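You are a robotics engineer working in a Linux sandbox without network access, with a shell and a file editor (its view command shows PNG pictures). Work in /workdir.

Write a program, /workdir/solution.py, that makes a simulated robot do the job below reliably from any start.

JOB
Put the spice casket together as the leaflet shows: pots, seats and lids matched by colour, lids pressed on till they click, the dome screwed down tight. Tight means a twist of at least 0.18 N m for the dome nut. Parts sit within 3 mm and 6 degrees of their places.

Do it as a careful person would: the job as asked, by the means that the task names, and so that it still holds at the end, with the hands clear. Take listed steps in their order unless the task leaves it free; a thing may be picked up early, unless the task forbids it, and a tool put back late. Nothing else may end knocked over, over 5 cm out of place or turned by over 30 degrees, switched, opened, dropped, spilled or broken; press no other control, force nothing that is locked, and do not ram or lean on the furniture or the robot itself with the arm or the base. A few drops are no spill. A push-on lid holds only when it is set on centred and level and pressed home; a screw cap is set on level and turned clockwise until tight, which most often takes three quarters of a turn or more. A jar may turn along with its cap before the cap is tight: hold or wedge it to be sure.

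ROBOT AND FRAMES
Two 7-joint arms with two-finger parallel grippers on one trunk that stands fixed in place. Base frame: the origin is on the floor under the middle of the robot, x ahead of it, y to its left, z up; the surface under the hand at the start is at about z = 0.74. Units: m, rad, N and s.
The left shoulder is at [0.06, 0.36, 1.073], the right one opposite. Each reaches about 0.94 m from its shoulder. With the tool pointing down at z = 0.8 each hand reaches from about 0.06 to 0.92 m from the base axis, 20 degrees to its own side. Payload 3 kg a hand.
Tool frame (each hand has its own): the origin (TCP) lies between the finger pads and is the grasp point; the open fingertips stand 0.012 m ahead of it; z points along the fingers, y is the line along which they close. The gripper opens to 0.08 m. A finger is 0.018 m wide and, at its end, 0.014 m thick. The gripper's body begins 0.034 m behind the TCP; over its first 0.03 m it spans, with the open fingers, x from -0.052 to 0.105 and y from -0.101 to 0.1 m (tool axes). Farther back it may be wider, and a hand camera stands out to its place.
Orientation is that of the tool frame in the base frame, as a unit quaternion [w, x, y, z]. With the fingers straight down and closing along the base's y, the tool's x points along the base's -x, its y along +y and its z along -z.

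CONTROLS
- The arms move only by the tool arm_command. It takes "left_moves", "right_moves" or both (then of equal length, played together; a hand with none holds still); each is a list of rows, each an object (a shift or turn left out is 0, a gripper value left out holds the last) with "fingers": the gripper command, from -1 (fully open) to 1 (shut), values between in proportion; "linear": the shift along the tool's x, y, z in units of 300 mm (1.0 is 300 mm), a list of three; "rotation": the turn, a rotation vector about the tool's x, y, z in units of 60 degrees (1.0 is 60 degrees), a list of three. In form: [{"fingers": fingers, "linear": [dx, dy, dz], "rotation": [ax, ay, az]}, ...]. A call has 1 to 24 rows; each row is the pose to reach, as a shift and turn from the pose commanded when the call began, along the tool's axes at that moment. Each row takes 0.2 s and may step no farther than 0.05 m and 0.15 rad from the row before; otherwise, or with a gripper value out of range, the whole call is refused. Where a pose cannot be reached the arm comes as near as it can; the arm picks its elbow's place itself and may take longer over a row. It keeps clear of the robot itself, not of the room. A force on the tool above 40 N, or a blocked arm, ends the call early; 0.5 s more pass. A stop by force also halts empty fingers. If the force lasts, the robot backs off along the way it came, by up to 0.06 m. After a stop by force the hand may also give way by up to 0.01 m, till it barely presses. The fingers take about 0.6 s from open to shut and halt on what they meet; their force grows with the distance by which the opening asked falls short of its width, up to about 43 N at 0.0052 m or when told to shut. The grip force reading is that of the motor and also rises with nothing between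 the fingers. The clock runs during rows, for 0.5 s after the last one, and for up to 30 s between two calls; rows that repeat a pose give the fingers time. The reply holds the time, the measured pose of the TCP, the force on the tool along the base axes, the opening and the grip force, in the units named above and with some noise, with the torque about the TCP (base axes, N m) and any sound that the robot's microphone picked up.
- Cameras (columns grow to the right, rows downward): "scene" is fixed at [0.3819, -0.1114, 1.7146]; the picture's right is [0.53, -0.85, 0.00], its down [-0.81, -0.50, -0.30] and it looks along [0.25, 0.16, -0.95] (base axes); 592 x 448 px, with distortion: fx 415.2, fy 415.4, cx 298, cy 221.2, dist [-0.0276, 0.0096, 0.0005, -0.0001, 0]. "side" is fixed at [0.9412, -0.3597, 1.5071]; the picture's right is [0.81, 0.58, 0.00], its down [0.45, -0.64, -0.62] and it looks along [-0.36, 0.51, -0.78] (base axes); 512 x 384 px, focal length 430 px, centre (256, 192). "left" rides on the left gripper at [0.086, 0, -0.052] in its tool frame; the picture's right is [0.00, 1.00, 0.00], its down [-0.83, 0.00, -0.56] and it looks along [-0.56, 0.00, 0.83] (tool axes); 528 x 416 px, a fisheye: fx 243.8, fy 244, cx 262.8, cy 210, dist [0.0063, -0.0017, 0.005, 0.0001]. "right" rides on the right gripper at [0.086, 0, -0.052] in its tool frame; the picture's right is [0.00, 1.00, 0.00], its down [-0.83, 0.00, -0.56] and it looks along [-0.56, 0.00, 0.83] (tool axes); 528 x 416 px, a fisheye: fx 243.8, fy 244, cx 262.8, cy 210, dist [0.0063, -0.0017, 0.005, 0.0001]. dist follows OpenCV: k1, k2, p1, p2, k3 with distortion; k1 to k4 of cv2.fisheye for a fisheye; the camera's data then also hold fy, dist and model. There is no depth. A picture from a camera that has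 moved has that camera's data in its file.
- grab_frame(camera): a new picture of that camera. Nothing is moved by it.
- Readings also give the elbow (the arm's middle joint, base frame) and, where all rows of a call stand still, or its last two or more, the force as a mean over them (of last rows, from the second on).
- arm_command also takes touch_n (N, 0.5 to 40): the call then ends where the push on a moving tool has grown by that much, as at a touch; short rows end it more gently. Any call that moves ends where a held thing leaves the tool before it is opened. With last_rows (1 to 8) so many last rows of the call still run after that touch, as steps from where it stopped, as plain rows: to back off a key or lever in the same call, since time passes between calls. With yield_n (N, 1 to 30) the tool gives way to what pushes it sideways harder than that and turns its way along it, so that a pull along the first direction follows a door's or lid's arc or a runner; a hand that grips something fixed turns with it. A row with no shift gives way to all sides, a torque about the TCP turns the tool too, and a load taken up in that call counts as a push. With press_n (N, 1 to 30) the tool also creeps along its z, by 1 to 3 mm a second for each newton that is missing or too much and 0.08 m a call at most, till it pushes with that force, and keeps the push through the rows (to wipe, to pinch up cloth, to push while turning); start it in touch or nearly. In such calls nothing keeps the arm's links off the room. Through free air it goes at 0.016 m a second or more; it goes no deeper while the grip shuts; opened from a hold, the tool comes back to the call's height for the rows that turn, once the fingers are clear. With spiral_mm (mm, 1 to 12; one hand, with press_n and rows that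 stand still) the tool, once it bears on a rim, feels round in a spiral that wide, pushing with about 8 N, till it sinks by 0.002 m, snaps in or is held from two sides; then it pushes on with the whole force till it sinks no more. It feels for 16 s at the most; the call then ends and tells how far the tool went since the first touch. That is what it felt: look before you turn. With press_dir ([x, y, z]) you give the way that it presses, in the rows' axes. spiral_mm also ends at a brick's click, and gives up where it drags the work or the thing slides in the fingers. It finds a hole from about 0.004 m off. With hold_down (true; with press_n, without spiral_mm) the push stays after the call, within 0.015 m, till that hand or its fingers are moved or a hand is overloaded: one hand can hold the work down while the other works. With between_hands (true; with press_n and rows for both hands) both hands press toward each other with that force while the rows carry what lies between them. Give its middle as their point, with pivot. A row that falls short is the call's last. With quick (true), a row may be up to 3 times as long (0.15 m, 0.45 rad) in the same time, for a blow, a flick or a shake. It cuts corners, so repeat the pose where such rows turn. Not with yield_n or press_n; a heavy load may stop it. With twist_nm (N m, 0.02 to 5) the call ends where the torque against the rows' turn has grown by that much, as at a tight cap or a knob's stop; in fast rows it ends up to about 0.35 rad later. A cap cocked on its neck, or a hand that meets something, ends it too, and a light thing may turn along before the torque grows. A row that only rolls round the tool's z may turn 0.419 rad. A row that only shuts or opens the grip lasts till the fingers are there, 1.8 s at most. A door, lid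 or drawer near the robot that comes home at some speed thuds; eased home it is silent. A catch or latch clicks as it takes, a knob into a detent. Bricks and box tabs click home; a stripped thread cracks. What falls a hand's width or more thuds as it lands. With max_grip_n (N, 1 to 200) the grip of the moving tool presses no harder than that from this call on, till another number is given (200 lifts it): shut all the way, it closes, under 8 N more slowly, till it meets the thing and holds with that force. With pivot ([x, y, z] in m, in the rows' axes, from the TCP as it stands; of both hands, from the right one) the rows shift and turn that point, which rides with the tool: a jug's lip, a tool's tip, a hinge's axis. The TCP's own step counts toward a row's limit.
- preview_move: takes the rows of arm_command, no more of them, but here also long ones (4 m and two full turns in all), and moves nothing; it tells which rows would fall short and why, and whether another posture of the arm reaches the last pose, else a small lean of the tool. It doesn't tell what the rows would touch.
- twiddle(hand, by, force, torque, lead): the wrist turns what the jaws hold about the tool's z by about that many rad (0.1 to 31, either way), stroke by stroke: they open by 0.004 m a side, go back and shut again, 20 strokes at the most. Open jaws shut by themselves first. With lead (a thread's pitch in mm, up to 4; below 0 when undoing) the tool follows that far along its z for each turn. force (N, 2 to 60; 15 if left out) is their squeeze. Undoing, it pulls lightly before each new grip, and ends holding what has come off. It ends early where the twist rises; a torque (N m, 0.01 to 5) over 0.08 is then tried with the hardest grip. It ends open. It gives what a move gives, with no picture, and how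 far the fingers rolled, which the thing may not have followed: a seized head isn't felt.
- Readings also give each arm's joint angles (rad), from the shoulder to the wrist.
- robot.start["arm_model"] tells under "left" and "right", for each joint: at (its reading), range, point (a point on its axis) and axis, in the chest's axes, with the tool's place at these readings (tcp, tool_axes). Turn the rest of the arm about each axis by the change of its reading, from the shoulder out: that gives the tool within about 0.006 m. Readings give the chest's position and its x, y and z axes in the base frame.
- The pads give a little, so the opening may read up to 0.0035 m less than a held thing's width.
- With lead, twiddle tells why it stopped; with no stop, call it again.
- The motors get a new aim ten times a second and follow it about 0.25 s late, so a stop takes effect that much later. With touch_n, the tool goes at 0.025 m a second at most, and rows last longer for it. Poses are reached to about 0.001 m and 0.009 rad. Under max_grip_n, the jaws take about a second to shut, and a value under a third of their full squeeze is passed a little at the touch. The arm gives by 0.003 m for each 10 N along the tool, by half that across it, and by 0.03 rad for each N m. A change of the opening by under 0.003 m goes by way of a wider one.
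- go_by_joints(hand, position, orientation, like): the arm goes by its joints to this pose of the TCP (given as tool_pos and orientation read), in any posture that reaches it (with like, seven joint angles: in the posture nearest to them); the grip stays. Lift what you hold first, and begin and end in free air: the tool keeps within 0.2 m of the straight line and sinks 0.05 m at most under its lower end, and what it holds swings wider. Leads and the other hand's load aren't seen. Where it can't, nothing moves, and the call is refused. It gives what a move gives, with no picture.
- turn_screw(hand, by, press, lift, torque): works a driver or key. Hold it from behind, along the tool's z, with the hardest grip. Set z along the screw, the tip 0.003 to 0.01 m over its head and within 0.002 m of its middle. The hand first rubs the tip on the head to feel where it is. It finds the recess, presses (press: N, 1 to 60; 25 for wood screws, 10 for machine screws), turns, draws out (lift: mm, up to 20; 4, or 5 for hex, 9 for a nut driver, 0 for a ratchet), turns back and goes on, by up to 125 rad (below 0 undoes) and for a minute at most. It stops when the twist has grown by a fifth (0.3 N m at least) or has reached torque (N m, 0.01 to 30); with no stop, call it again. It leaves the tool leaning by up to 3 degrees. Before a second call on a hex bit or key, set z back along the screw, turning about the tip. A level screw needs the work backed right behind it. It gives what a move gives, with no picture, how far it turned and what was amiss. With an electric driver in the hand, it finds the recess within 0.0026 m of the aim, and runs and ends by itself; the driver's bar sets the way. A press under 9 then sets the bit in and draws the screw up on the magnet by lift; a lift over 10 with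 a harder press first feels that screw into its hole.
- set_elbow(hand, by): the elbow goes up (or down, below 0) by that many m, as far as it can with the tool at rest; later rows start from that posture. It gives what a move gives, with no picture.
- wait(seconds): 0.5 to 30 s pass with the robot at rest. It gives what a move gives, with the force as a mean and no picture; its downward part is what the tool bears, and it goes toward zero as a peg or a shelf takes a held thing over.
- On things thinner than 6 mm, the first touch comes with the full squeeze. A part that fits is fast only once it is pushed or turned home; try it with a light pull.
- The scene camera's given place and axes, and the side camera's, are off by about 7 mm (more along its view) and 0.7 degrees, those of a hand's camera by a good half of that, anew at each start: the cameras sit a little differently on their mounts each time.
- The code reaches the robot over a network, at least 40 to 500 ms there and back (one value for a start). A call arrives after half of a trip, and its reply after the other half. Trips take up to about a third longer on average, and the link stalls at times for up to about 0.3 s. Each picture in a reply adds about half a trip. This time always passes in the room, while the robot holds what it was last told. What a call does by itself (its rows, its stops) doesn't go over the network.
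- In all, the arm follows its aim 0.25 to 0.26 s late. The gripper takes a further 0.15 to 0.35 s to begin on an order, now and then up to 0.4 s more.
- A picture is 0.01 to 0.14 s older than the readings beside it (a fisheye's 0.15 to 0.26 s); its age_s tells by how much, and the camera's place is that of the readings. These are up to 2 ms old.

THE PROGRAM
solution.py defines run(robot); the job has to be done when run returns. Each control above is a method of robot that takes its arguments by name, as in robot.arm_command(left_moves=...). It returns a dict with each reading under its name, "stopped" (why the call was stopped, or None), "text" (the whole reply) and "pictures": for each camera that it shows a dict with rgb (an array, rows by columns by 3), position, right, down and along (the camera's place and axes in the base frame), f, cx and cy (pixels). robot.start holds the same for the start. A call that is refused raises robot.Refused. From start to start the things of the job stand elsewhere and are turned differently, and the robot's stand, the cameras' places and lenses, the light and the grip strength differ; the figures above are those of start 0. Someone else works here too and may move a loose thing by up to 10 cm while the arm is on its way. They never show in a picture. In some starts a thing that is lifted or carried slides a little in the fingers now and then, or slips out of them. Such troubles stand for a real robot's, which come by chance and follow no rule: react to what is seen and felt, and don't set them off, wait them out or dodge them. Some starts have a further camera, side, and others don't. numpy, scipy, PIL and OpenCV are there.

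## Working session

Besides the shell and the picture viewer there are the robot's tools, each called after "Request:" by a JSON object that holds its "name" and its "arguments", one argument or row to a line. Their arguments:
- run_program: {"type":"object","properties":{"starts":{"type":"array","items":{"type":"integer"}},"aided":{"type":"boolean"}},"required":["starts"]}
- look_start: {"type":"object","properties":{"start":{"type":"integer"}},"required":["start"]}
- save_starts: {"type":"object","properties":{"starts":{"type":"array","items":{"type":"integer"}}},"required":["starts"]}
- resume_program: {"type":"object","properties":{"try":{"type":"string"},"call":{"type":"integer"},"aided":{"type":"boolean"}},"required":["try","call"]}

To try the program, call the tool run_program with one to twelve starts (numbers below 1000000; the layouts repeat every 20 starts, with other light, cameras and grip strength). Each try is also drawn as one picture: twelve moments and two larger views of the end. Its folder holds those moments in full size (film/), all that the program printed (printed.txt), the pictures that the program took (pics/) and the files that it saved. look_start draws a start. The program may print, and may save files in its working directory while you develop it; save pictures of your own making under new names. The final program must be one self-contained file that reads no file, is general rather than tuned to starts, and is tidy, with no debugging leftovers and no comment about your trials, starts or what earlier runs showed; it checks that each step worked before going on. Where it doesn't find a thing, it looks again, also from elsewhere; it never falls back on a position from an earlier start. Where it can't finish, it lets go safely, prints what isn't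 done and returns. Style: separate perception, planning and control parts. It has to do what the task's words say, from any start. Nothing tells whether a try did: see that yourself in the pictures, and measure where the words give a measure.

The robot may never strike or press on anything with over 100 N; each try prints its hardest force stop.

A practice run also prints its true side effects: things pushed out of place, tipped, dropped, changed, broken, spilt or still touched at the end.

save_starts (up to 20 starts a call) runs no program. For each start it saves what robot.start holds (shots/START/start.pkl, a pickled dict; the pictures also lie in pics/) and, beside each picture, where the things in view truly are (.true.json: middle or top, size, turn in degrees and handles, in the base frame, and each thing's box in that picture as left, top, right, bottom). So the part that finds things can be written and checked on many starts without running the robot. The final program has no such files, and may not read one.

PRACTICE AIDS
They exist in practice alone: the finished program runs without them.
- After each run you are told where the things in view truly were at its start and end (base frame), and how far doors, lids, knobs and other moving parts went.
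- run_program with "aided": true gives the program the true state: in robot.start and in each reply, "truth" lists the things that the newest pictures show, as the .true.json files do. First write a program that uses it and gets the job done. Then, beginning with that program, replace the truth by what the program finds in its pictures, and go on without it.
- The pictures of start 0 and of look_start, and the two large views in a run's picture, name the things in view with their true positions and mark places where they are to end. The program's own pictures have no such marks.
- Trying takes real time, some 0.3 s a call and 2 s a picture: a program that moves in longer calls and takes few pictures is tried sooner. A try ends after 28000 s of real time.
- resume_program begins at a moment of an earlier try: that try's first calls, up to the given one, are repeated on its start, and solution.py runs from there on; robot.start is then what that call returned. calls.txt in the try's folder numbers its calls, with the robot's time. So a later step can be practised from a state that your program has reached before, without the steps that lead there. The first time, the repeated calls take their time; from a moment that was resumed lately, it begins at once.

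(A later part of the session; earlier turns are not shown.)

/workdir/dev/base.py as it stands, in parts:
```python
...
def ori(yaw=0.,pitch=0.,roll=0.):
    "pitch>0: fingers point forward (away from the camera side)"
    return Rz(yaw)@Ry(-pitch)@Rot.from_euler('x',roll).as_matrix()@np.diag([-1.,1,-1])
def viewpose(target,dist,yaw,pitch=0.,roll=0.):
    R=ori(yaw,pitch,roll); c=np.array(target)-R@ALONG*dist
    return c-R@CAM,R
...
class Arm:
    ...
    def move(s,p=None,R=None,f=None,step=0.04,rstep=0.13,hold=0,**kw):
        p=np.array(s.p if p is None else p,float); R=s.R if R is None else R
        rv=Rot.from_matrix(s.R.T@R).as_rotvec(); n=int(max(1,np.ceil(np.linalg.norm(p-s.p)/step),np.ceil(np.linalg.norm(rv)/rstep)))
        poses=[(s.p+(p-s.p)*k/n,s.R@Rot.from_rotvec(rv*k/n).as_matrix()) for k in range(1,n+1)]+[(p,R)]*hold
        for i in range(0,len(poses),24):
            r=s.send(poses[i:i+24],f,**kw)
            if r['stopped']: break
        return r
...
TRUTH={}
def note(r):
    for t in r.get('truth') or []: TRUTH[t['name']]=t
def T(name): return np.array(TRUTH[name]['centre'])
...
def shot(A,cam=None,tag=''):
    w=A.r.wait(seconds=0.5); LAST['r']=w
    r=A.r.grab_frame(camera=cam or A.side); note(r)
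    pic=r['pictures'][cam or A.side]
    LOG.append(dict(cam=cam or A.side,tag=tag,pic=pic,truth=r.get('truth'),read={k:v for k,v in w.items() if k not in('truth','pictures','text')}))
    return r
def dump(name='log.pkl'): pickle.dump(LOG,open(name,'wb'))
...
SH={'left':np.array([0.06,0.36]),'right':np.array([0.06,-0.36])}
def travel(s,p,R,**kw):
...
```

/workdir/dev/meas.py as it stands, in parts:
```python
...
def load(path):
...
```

View /workdir/v/a.png

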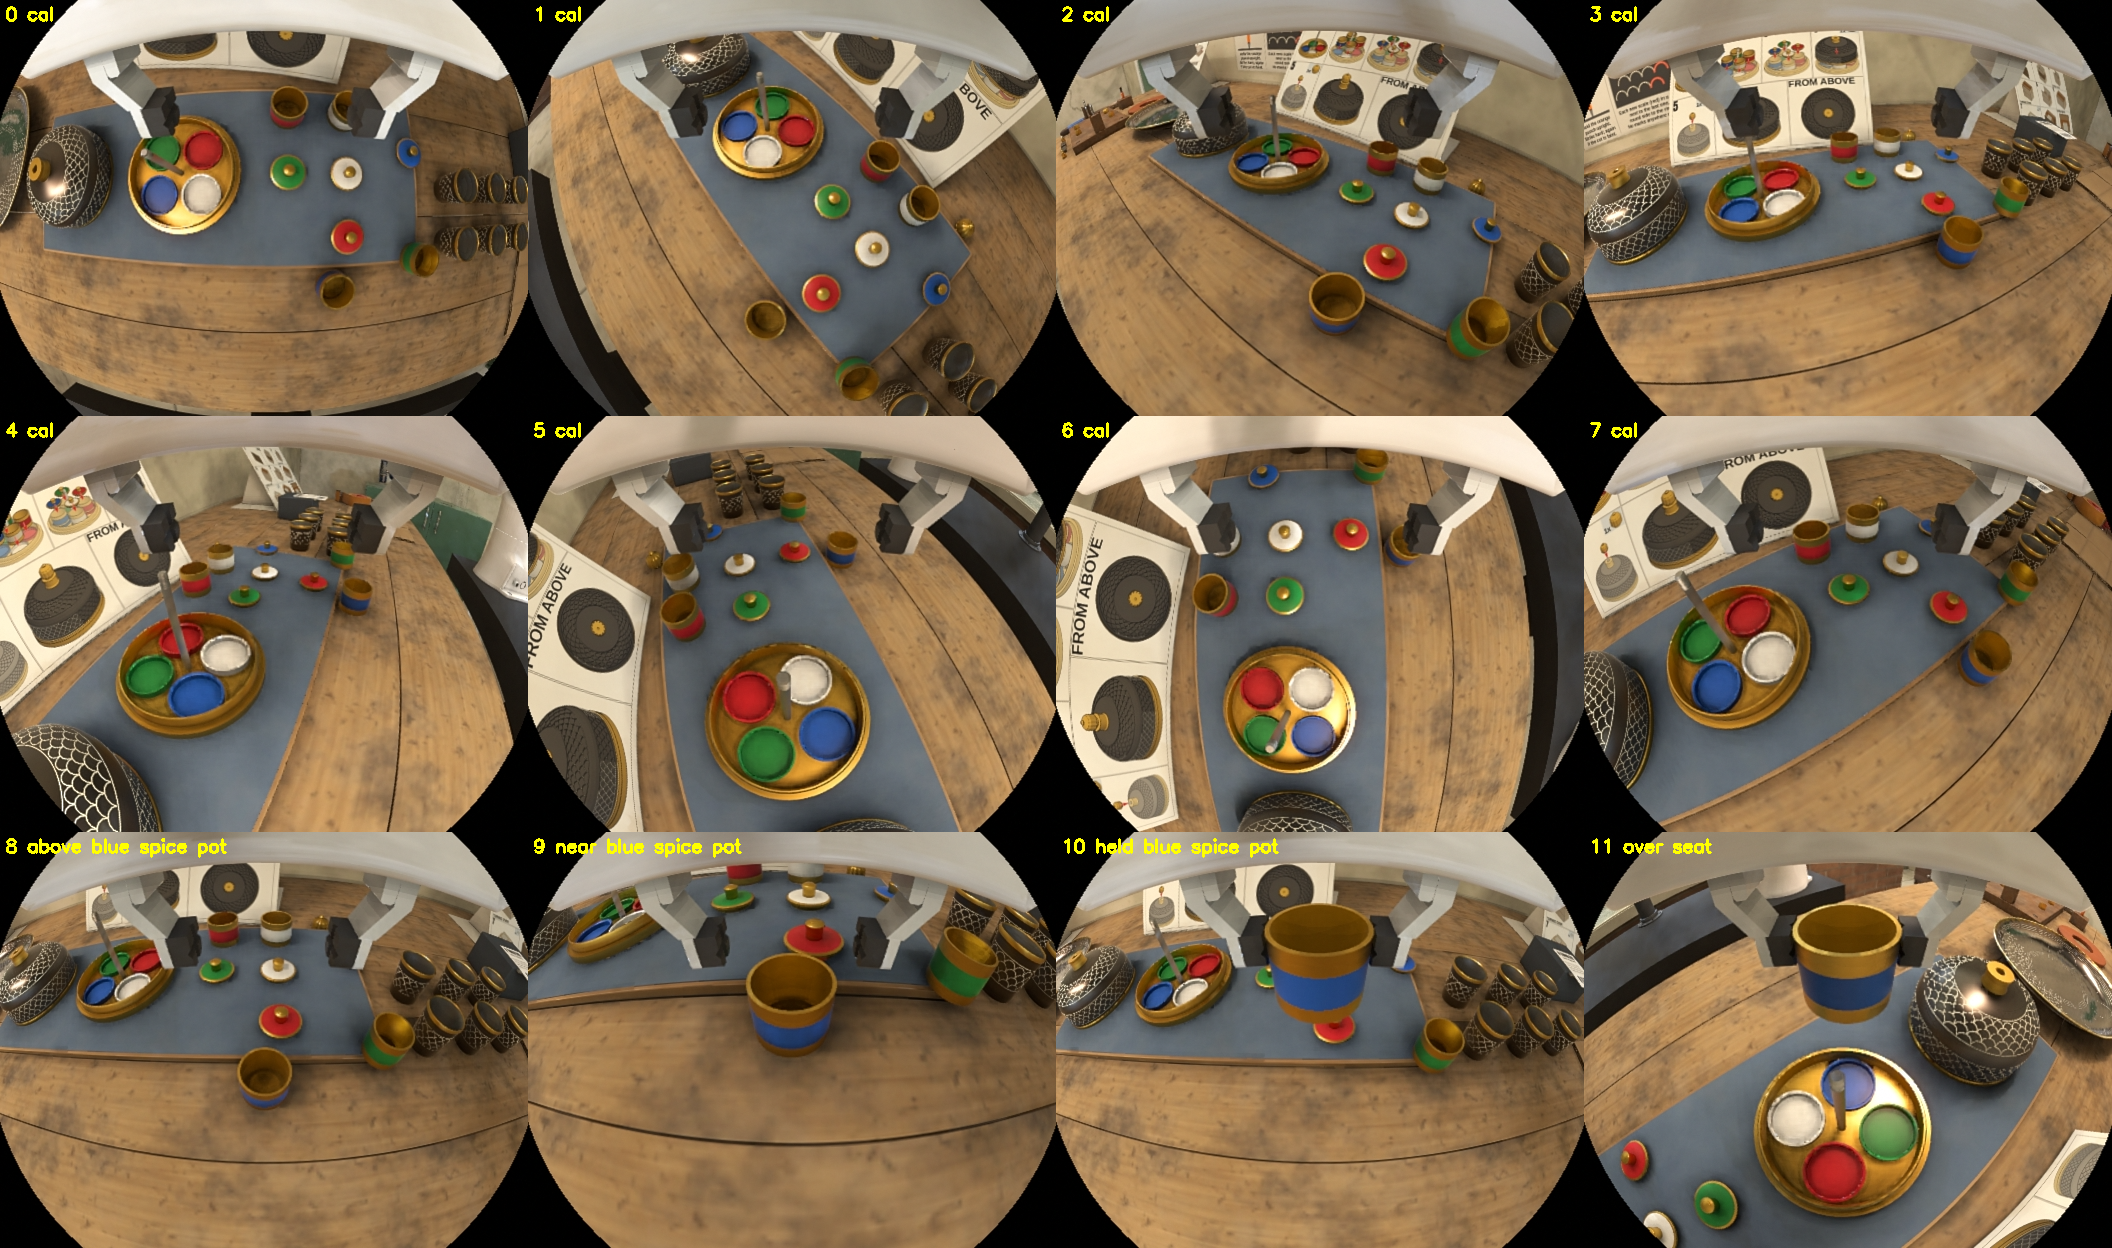

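```bash
cd /workdir; python - <<'E'
import pickle,pprint
st=pickle.load(open('shots/0/start.pkl','rb'))
print(list(st))
pprint.pprint(st['arm_model'],width=200)
print({k:v for k,v in st['pictures']['left'].items() if k!='rgb'})
E
cat > dev/g1.py <<'E'
def wrist_reach(side,p,R):
    S=np.r_[SH[side],1.073]; d=p-0.207*R[:,2]-S; a=d@R[:,2]
    return np.hypot(a,np.linalg.norm(d-a*R[:,2])-0.088)
PARK={'left':[0.40,0.50,1.08],'right':[0.40,-0.50,1.08]}
SURVEY=[(0.34,0,-0.55),(0.30,0.9,-0.35),(0.30,0.7,0.2),(0.30,-0.2,0.3),(0.30,-1.1,0.3),(0.28,-1.9,0.),(0.30,-1.6,-0.55),(0.24,-0.5,-0.1)]
def run(robot):
    note(robot.start)
    A={s:Arm(robot,s) for s in ('left','right')}
    for s in ('right','left'): A[s].travel(PARK[s],ori())
    note(robot.grab_frame(camera='scene'))
    print(sorted(TRUTH))
    b=T('blue work board') if 'blue work board' in TRUTH else T('engraved dome')+[0,-0.212,0]
    for side,dy in (('left',0.08),('right',-0.2)):
        H=A[side]; sg=1 if side=='left' else -1; c=np.array([b[0]-0.02,b[1]+dy,0.75])
        for d,yaw,pitch in SURVEY:
            p,Rm=viewpose(c,d,sg*yaw,pitch); p[2]=max(p[2],0.91)
            H.travel(p,Rm); shot(H,tag='cal')
        for n in sorted([n for n in TRUTH if n.endswith(('pot','lid','nut','dome','dish'))],key=lambda n:-sg*T(n)[1]):
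            c=T(n); top=TRUTH[n]['foot_top_z'][1]
            if (c[1]>b[1]-0.14)!=(side=='left'): continue
            az=np.arctan2(*(c[:2]-SH[side])[::-1])*0.6
            for pitch in (0,0.15,0.3,0.45):
                Rm=ori(az,pitch); p=np.r_[c[:2],top]-Rm[:,2]*0.055
                if wrist_reach(side,p,Rm)<0.695: break
            H.travel(np.r_[H.p[:2],max(H.p[2],0.91)],H.R); H.travel(np.r_[p[:2],max(p[2],0.91)],Rm,f=-0.6); H.move(p,Rm); shot(H,tag='hover '+n)
        H.move(np.r_[H.p[:2]-[0.03,0],0.95]); H.travel(PARK[side],ori(),f=-1)
    shot(A['left'],'scene')
    pickle.dump(TRUTH,open('truth.pkl','wb'))
    dump()
E
cat dev/base.py dev/g1.py > solution.py
```

```text
['stopped', 'text', 'clock', 'left_tool_pos', 'left_orientation', 'left_force', 'left_ft_torque', 'left_width', 'left_grasp_force', 'left_joint angles', 'left_elbow', 'right_tool_pos', 'right_orientation', 'right_force', 'right_ft_torque', 'right_width', 'right_grasp_force', 'right_joint angles', 'right_elbow', 'chest position', 'chest axes', 'pictures', 'arm_model']
{'left': {'at': [0.06807, 0.14329, 0.09425, 1.98723, -0.01588, 1.01159, 0.17017],
          'axis': [[0.0, 0.0, -1.0], [0.0681, 0.9977, 0.0], [-0.1425, 0.0097, -0.9898], [0.1606, 0.9869, -0.0134], [-0.8356, 0.1432, 0.5304], [0.1689, 0.9856, 0.0], [-0.0001, 0.0, 1.0]],
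          'point': [[0.06, 0.36, 0.0], [0.06, 0.36, 0.0], [0.105, 0.3569, 0.3128], [0.1856, 0.3437, 0.301], [0.5498, 0.2825, 0.1673], [0.5498, 0.2825, 0.1673], [0.6366, 0.2677, 0.0603]],
          'range': [[-2.86234, 2.86234], [-1.72788, 1.72788], [-2.86234, 2.86234], [0.10472, 3.03687], [-2.86234, 2.86234], [-0.57596, 3.12414], [-3.64774, 2.07694]],
          'slides': [False, False, False, False, False, False, False],
          'tcp': [0.6366, 0.2677, -0.0397],
          'tool_axes': [[-1.0, -0.0004, -0.0001], [-0.0004, 1.0, 0.0], [0.0001, 0.0, -1.0]]},
 'right': {'at': [0.17715, -0.36704, 0.13212, 2.43613, 0.05393, 1.07041, 0.27437],
           'axis': [[0.0, 0.0, 1.0], [-0.1761, 0.9844, 0.0], [-0.3533, -0.0632, 0.9334], [-0.2957, 0.9541, -0.0473], [0.8445, 0.2379, -0.4799], [-0.2712, 0.9625, 0.0], [-0.0002, -0.0001, -1.0]],
           'point': [[0.06, -0.36, 0.0], [0.06, -0.36, 0.0], [-0.0516, -0.38, 0.2949], [0.0216, -0.3558, 0.3243], [0.3827, -0.2495, 0.2123], [0.3827, -0.2495, 0.2123], [0.4674, -0.2256, 0.1053]],
           'range': [[-2.86234, 2.86234], [-1.72788, 1.72788], [-2.86234, 2.86234], [0.10472, 3.03687], [-2.86234, 2.86234], [-0.57596, 3.12414], [-3.64774, 2.07694]],
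           'slides': [False, False, False, False, False, False, False],
           'tcp': [0.4674, -0.2256, 0.0053],
           'tool_axes': [[-1.0, -0.0004, 0.0002], [-0.0004, 1.0, -0.0001], [-0.0002, -0.0001, -1.0]]}}
{'position': array([0.55  , 0.2682, 1.085 ]), 'right': array([-6.e-04,  1.e+00, -7.e-04]), 'down': array([0.8266, 0.0009, 0.5628]), 'along': array([ 5.628e-01, -3.000e-04, -8.266e-01]), 'f': 243.8, 'cx': 262.8, 'cy': 210.0, 'fy': 244.0, 'dist': array([ 0.0063, -0.0017,  0.005 ,  0.0001]), 'model': 'fisheye', 'age_s': 0.18}
```

Request:
{"name": "run_program", "arguments": {
  "starts": [30,31,32,25],
  "aided": true
}}

```text
start 30: the program ran to its end; ended at 137 s after 112 calls; force stops 0; side effects: none; picture: runs/010_start30/film.png
truly, at the start (base frame, m): casket dish middle [0.605, 0.157, 0.807], turned 0.0 degrees; red spice pot middle [0.818, 0.017, 0.771], turned -138.0 degrees; green spice pot middle [0.558, -0.185, 0.759], turned -85.0 degrees; blue spice pot middle [0.56, 0.007, 0.759], turned 20.0 degrees; white spice pot middle [0.8, -0.056, 0.771], turned -90.0 degrees; engraved dome middle [0.72, 0.342, 0.796], turned -90.0 degrees; red pot lid middle [0.64, -0.056, 0.763], turned -90.0 degrees; green pot lid middle [0.72, 0.056, 0.763], turned 176.0 degrees; blue pot lid middle [0.827, -0.185, 0.758], turned 121.0 degrees; white pot lid middle [0.72, -0.056, 0.763], turned -90.0 degrees; dome nut middle [0.573, -0.075, 0.755], turned -38.0 degrees; tumbler middle [0.625, -0.313, 0.769], turned -90.0 degrees; tumbler middle [0.625, -0.394, 0.769], turned -90.0 degrees; tumbler middle [0.625, -0.232, 0.769], turned -90.0 degrees; tumbler middle [0.706, -0.313, 0.769], turned -90.0 degrees; tumbler middle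 [0.706, -0.394, 0.769], turned -90.0 degrees
truly, at the end (base frame, m): casket dish middle [0.605, 0.157, 0.807], turned 0.0 degrees; red spice pot middle [0.818, 0.017, 0.771], turned -138.0 degrees; green spice pot middle [0.558, -0.185, 0.759], turned -85.0 degrees; blue spice pot middle [0.56, 0.007, 0.759], turned 20.0 degrees; white spice pot middle [0.8, -0.056, 0.771], turned -90.0 degrees; engraved dome middle [0.72, 0.342, 0.796], turned -90.0 degrees; red pot lid middle [0.64, -0.056, 0.763], turned -90.0 degrees; green pot lid middle [0.72, 0.056, 0.763], turned 176.0 degrees; blue pot lid middle [0.827, -0.185, 0.758], turned 121.0 degrees; white pot lid middle [0.72, -0.056, 0.763], turned -90.0 degrees; dome nut middle [0.573, -0.075, 0.755], turned -38.0 degrees; brown carton left bottom flap middle [0.438, -0.54, 0.748], turned to 0.0 degrees (shut 90.0, open 0.0); brown carton front bottom flap middle [0.434, -0.57, 0.742], turned to 0.0 degrees (shut 90.0, open 0.0); brown carton left wall middle [0.515, -0.54, 0.748], turned to 2.0 degrees (shut 90.0, open 0.0); brown carton middle [0.515, -0.57, 0.742], turned -90.0 degrees; brown carton left top flap middle [0.593, -0.54, 0.748], turned to 0.0 degrees (shut 90.0, open 0.0)
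truly, parts that move: brown carton left bottom flap turns from 90 (shut) to 0 (open) degrees: 0 at the start, 0 to 0 on the way, 0 at the end; brown carton front bottom flap turns from 90 (shut) to 0 (open) degrees: 0 at the start, 0 to 0 on the way, 0 at the end; brown carton left wall turns from 90 (shut) to 0 (open) degrees: 2 at the start, 2 to 2 on the way, 2 at the end; brown carton left top flap turns from 90 (shut) to 0 (open) degrees: 0 at the start, 0 to 0 on the way, 0 at the end
['blue pot lid', 'blue spice pot', 'brown carton', 'brown carton front bottom flap', 'brown carton left bottom flap', 'brown carton left top flap', 'brown carton left wall', 'casket dish', 'dome nut', 'engraved dome', 'green pot lid', 'green spice pot', 'red pot lid', 'red spice pot', 'tumbler', 'white pot lid', 'white spice pot']
! l t 8.2 p [0.721  0.2189 1.004 ] err [-8.9  8.9  3.7] rot [ 0.004 -0.022 -0.001] F [0.7, 0.1, 0.4] T [-0.04, 0.0, 0.01] w 0.0801 0.0 | None | left hand out of reach, approached as far as the arm can: row 10 (row 10: the arm is stretched; short by 0.013 m and 0.017 rad)
! r t 67.9 p [ 0.7007 -0.1087  1.0053] err [-29.2 -38.7   5. ] rot [-0.001 -0.051 -0.002] F [-0.6, 0.0, -1.2] T [-0.01, 0.05, -0.01] w 0.0798 0.0 | None | right hand out of reach, approached as far as the arm can: row 12 (row 12: the arm is stretched; short by 0.007 m and 0.0 rad)

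start 31: the program ran to its end; ended at 124 s after 112 calls; force stops 0; side effects: none; picture: runs/010_start31/film.png
truly, at the start (base frame, m): casket dish middle [0.565, 0.105, 0.803], turned 167.0 degrees; red spice pot middle [0.8, -0.03, 0.771], turned -90.0 degrees; green spice pot middle [0.561, -0.22, 0.759], turned 104.0 degrees; blue spice pot middle [0.64, -0.03, 0.771], turned -90.0 degrees; white spice pot middle [0.8, -0.106, 0.771], turned -90.0 degrees; engraved dome middle [0.72, 0.292, 0.796], turned -90.0 degrees; red pot lid middle [0.568, -0.15, 0.751], turned 173.0 degrees; green pot lid middle [0.734, -0.01, 0.763], turned -17.0 degrees; blue pot lid middle [0.825, -0.229, 0.759], turned -76.0 degrees; white pot lid middle [0.727, -0.146, 0.763], turned -78.0 degrees; dome nut middle [0.564, -0.091, 0.755], turned 99.0 degrees; blue work board middle [0.72, 0.08, 0.746], turned -90.0 degrees; tumbler middle [0.625, -0.282, 0.769], turned -90.0 degrees; tumbler middle [0.625, -0.363, 0.769], turned -90.0 degrees; tumbler middle [0.625, -0.444, 0.769], turned -90.0 degrees; tumbler middle [0.706, -0.282, 0.769], turned -90.0 degrees
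truly, at the end (base frame, m): casket dish middle [0.565, 0.105, 0.803], turned 167.0 degrees; red spice pot middle [0.8, -0.03, 0.771], turned -90.0 degrees; green spice pot middle [0.561, -0.22, 0.759], turned 104.0 degrees; blue spice pot middle [0.64, -0.03, 0.771], turned -90.0 degrees; white spice pot middle [0.8, -0.106, 0.771], turned -90.0 degrees; engraved dome middle [0.72, 0.292, 0.796], turned -90.0 degrees; red pot lid middle [0.568, -0.15, 0.751], turned 173.0 degrees; green pot lid middle [0.734, -0.01, 0.763], turned -17.0 degrees; blue pot lid middle [0.825, -0.229, 0.759], turned -76.0 degrees; white pot lid middle [0.727, -0.146, 0.763], turned -78.0 degrees; dome nut middle [0.564, -0.091, 0.755], turned 99.0 degrees; brown carton left bottom flap middle [0.438, -0.59, 0.748], turned to 0.0 degrees (shut 90.0, open 0.0); brown carton front bottom flap middle [0.434, -0.62, 0.742], turned to 0.0 degrees (shut 90.0, open 0.0); brown carton left wall middle [0.515, -0.59, 0.748], turned to 2.0 degrees (shut 90.0, open 0.0); brown carton middle [0.515, -0.62, 0.742], turned -90.0 degrees; tumbler middle [0.625, -0.444, 0.769], turned -90.0 degrees
truly, parts that move: brown carton left bottom flap turns from 90 (shut) to 0 (open) degrees: 0 at the start, 0 to 0 on the way, 0 at the end; brown carton front bottom flap turns from 90 (shut) to 0 (open) degrees: 0 at the start, 0 to 0 on the way, 0 at the end; brown carton left wall turns from 90 (shut) to 0 (open) degrees: 2 at the start, 2 to 2 on the way, 2 at the end
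['blue pot lid', 'blue spice pot', 'blue work board', 'brown carton', 'brown carton front bottom flap', 'brown carton left bottom flap', 'brown carton left wall', 'casket dish', 'dome nut', 'engraved dome', 'green pot lid', 'green spice pot', 'red pot lid', 'red spice pot', 'tumbler', 'white pot lid', 'white spice pot']
! l t 7.6 p [0.7143 0.1761 1.0031] err [-15.6  16.1   2.8] rot [-0.004 -0.024  0.001] F [0.5, 0.2, -0.2] T [0.01, 0.03, 0.01] w 0.0801 0.0 | None | left hand out of reach, approached as far as the arm can: row 11 (row 11: the arm is stretched; short by 0.023 m and 0.017 rad)
! r t 65.6 p [ 0.7083 -0.1448  1.0032] err [-21.6 -24.8   2.9] rot [ 0.002 -0.034  0.001] F [-0.1, -1.0, -0.2] T [0.03, 0.05, -0.05] w 0.08 0.0 | None | right hand out of reach, approached as far as the arm can: row 12 (row 12: the arm is stretched; short by 0.032 m and 0.035 rad)

start 32: the program ran to its end; ended at 127 s after 112 calls; force stops 0; side effects: none; picture: runs/010_start32/film.png
truly, at the start (base frame, m): casket dish middle [0.561, 0.26, 0.803], turned -171.0 degrees; red spice pot middle [0.8, 0.12, 0.771], turned -90.0 degrees; green spice pot middle [0.586, -0.036, 0.766], turned 116.0 degrees; blue spice pot middle [0.573, 0.108, 0.759], turned -25.0 degrees; white spice pot middle [0.812, 0.017, 0.771], turned -91.0 degrees; engraved dome middle [0.72, 0.442, 0.796], turned -90.0 degrees; red pot lid middle [0.64, 0.044, 0.763], turned -90.0 degrees; green pot lid middle [0.708, 0.144, 0.763], turned 47.0 degrees; blue pot lid middle [0.795, -0.114, 0.751], turned 94.0 degrees; white pot lid middle [0.72, 0.044, 0.763], turned -90.0 degrees; dome nut middle [0.693, -0.042, 0.767], turned 64.0 degrees; tumbler middle [0.625, -0.294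, 0.769], turned -90.0 degrees; tumbler middle [0.625, -0.213, 0.769], turned -90.0 degrees; tumbler middle [0.706, -0.294, 0.769], turned -90.0 degrees; tumbler middle [0.706, -0.213, 0.769], turned -90.0 degrees; shipping label middle [0.743, -0.42, 0.815], turned -90.0 degrees
truly, at the end (base frame, m): casket dish middle [0.561, 0.26, 0.803], turned -171.0 degrees; red spice pot middle [0.8, 0.12, 0.771], turned -90.0 degrees; green spice pot middle [0.586, -0.036, 0.766], turned 116.0 degrees; blue spice pot middle [0.573, 0.108, 0.759], turned -25.0 degrees; white spice pot middle [0.812, 0.017, 0.771], turned -91.0 degrees; engraved dome middle [0.72, 0.442, 0.796], turned -90.0 degrees; red pot lid middle [0.64, 0.044, 0.763], turned -90.0 degrees; green pot lid middle [0.708, 0.144, 0.763], turned 47.0 degrees; blue pot lid middle [0.795, -0.114, 0.751], turned 94.0 degrees; white pot lid middle [0.72, 0.044, 0.763], turned -90.0 degrees; dome nut middle [0.693, -0.042, 0.767], turned 64.0 degrees; brown carton left bottom flap middle [0.438, -0.44, 0.748], turned to 0.0 degrees (shut 90.0, open 0.0); brown carton front bottom flap middle [0.434, -0.47, 0.742], turned to 0.0 degrees (shut 90.0, open 0.0); brown carton back bottom flap middle [0.434, -0.61, 0.751], turned to 0.0 degrees (shut 90.0, open 0.0); brown carton left wall middle [0.515, -0.44, 0.748], turned to 2.0 degrees (shut 90.0, open 0.0); brown carton middle [0.515, -0.47, 0.742], turned -90.0 degrees
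truly, parts that move: brown carton left bottom flap turns from 90 (shut) to 0 (open) degrees: 0 at the start, 0 to 0 on the way, 0 at the end; brown carton front bottom flap turns from 90 (shut) to 0 (open) degrees: 0 at the start, 0 to 0 on the way, 0 at the end; brown carton back bottom flap turns from 90 (shut) to 0 (open) degrees: 0 at the start, 0 to 0 on the way, 0 at the end; brown carton left wall turns from 90 (shut) to 0 (open) degrees: 2 at the start, 2 to 2 on the way, 2 at the end
['blue pot lid', 'blue spice pot', 'brown carton', 'brown carton back bottom flap', 'brown carton front bottom flap', 'brown carton left bottom flap', 'brown carton left wall', 'casket dish', 'dome nut', 'engraved dome', 'green pot lid', 'green spice pot', 'red pot lid', 'red spice pot', 'shipping label', 'tumbler', 'white pot lid', 'white spice pot']
! r t 65.4 p [ 0.6826 -0.0436  1.0084] err [-47.3 -73.6   8.1] rot [-0.001 -0.084 -0.002] F [1.5, 1.1, -4.4] T [-0.12, 0.28, 0.04] w 0.0803 0.0 | None | right hand out of reach, approached as far as the arm can: row 13 (row 13: the arm is stretched; short by 0.046 m and 0.052 rad)
! r t 86.1 p [0.7009 0.0356 0.9549] err [  1.8 -26.2  -5.5] rot [0.132 0.038 0.061] F [1.1, 0.3, -1.2] T [-0.08, 0.06, -0.02] w 0.0803 0.0 | None | right hand out of reach, approached as far as the arm can: row 4 (row 4: the arm is stretched; short by 0.005 m and 0.017 rad)

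start 25: the program ran to its end; ended at 145 s after 112 calls; force stops 0; side effects: none; picture: runs/010_start25/film.png
truly, at the start (base frame, m): casket dish middle [0.621, 0.142, 0.807], turned -89.0 degrees; red spice pot middle [0.704, 0.009, 0.771], turned -89.0 degrees; green spice pot middle [0.444, -0.1, 0.759], turned 151.0 degrees; blue spice pot middle [0.493, 0.007, 0.767], turned 30.0 degrees; white spice pot middle [0.716, -0.087, 0.771], turned 76.0 degrees; engraved dome middle [0.617, 0.329, 0.796], turned -89.0 degrees; red pot lid middle [0.517, -0.066, 0.763], turned -179.0 degrees; green pot lid middle [0.624, 0.007, 0.763], turned -89.0 degrees; blue pot lid middle [0.644, -0.137, 0.763], turned 58.0 degrees; white pot lid middle [0.626, -0.068, 0.763], turned -89.0 degrees; dome nut middle [0.786, -0.124, 0.755], turned -115.0 degrees; blue work board middle [0.622, 0.117, 0.746], turned -89.0 degrees; casket leaflet middle [0.876, 0.131, 0.873], turned -92.0 degrees; tumbler middle [0.525, -0.313, 0.769], turned -90.0 degrees; tumbler middle [0.606, -0.313, 0.769], turned -90.0 degrees; tumbler middle [0.525, -0.394, 0.769], turned -90.0 degrees
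truly, at the end (base frame, m): casket dish middle [0.621, 0.142, 0.807], turned -89.0 degrees; red spice pot middle [0.704, 0.009, 0.771], turned -89.0 degrees; green spice pot middle [0.444, -0.1, 0.759], turned 151.0 degrees; blue spice pot middle [0.493, 0.007, 0.767], turned 30.0 degrees; white spice pot middle [0.716, -0.087, 0.771], turned 76.0 degrees; engraved dome middle [0.617, 0.329, 0.796], turned -89.0 degrees; red pot lid middle [0.517, -0.066, 0.763], turned -179.0 degrees; green pot lid middle [0.624, 0.007, 0.763], turned -89.0 degrees; blue pot lid middle [0.644, -0.137, 0.763], turned 58.0 degrees; white pot lid middle [0.626, -0.068, 0.763], turned -89.0 degrees; dome nut middle [0.786, -0.124, 0.755], turned -115.0 degrees; brown carton left wall middle [0.415, -0.54, 0.748], turned to 2.0 degrees (shut 90.0, open 0.0); brown carton left bottom flap middle [0.338, -0.54, 0.748], turned to 0.0 degrees (shut 90.0, open 0.0); brown carton middle [0.415, -0.57, 0.742], turned -90.0 degrees; brown carton left top flap middle [0.492, -0.54, 0.748], turned to 0.0 degrees (shut 90.0, open 0.0); brown carton front bottom flap middle [0.334, -0.57, 0.742], turned to 0.0 degrees (shut 90.0, open 0.0)
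truly, parts that move: brown carton left wall turns from 90 (shut) to 0 (open) degrees: 2 at the start, 2 to 2 on the way, 2 at the end; brown carton left bottom flap turns from 90 (shut) to 0 (open) degrees: 0 at the start, 0 to 0 on the way, 0 at the end; brown carton left top flap turns from 90 (shut) to 0 (open) degrees: 0 at the start, 0 to 0 on the way, 0 at the end; brown carton front bottom flap turns from 90 (shut) to 0 (open) degrees: 0 at the start, 0 to 0 on the way, 0 at the end
['blue pot lid', 'blue spice pot', 'blue work board', 'brown carton', 'brown carton front bottom flap', 'brown carton left bottom flap', 'brown carton left top flap', 'brown carton left wall', 'casket dish', 'casket leaflet', 'dome nut', 'engraved dome', 'green pot lid', 'green spice pot', 'red pot lid', 'red spice pot', 'tumbler', 'white pot lid', 'white spice pot']
```

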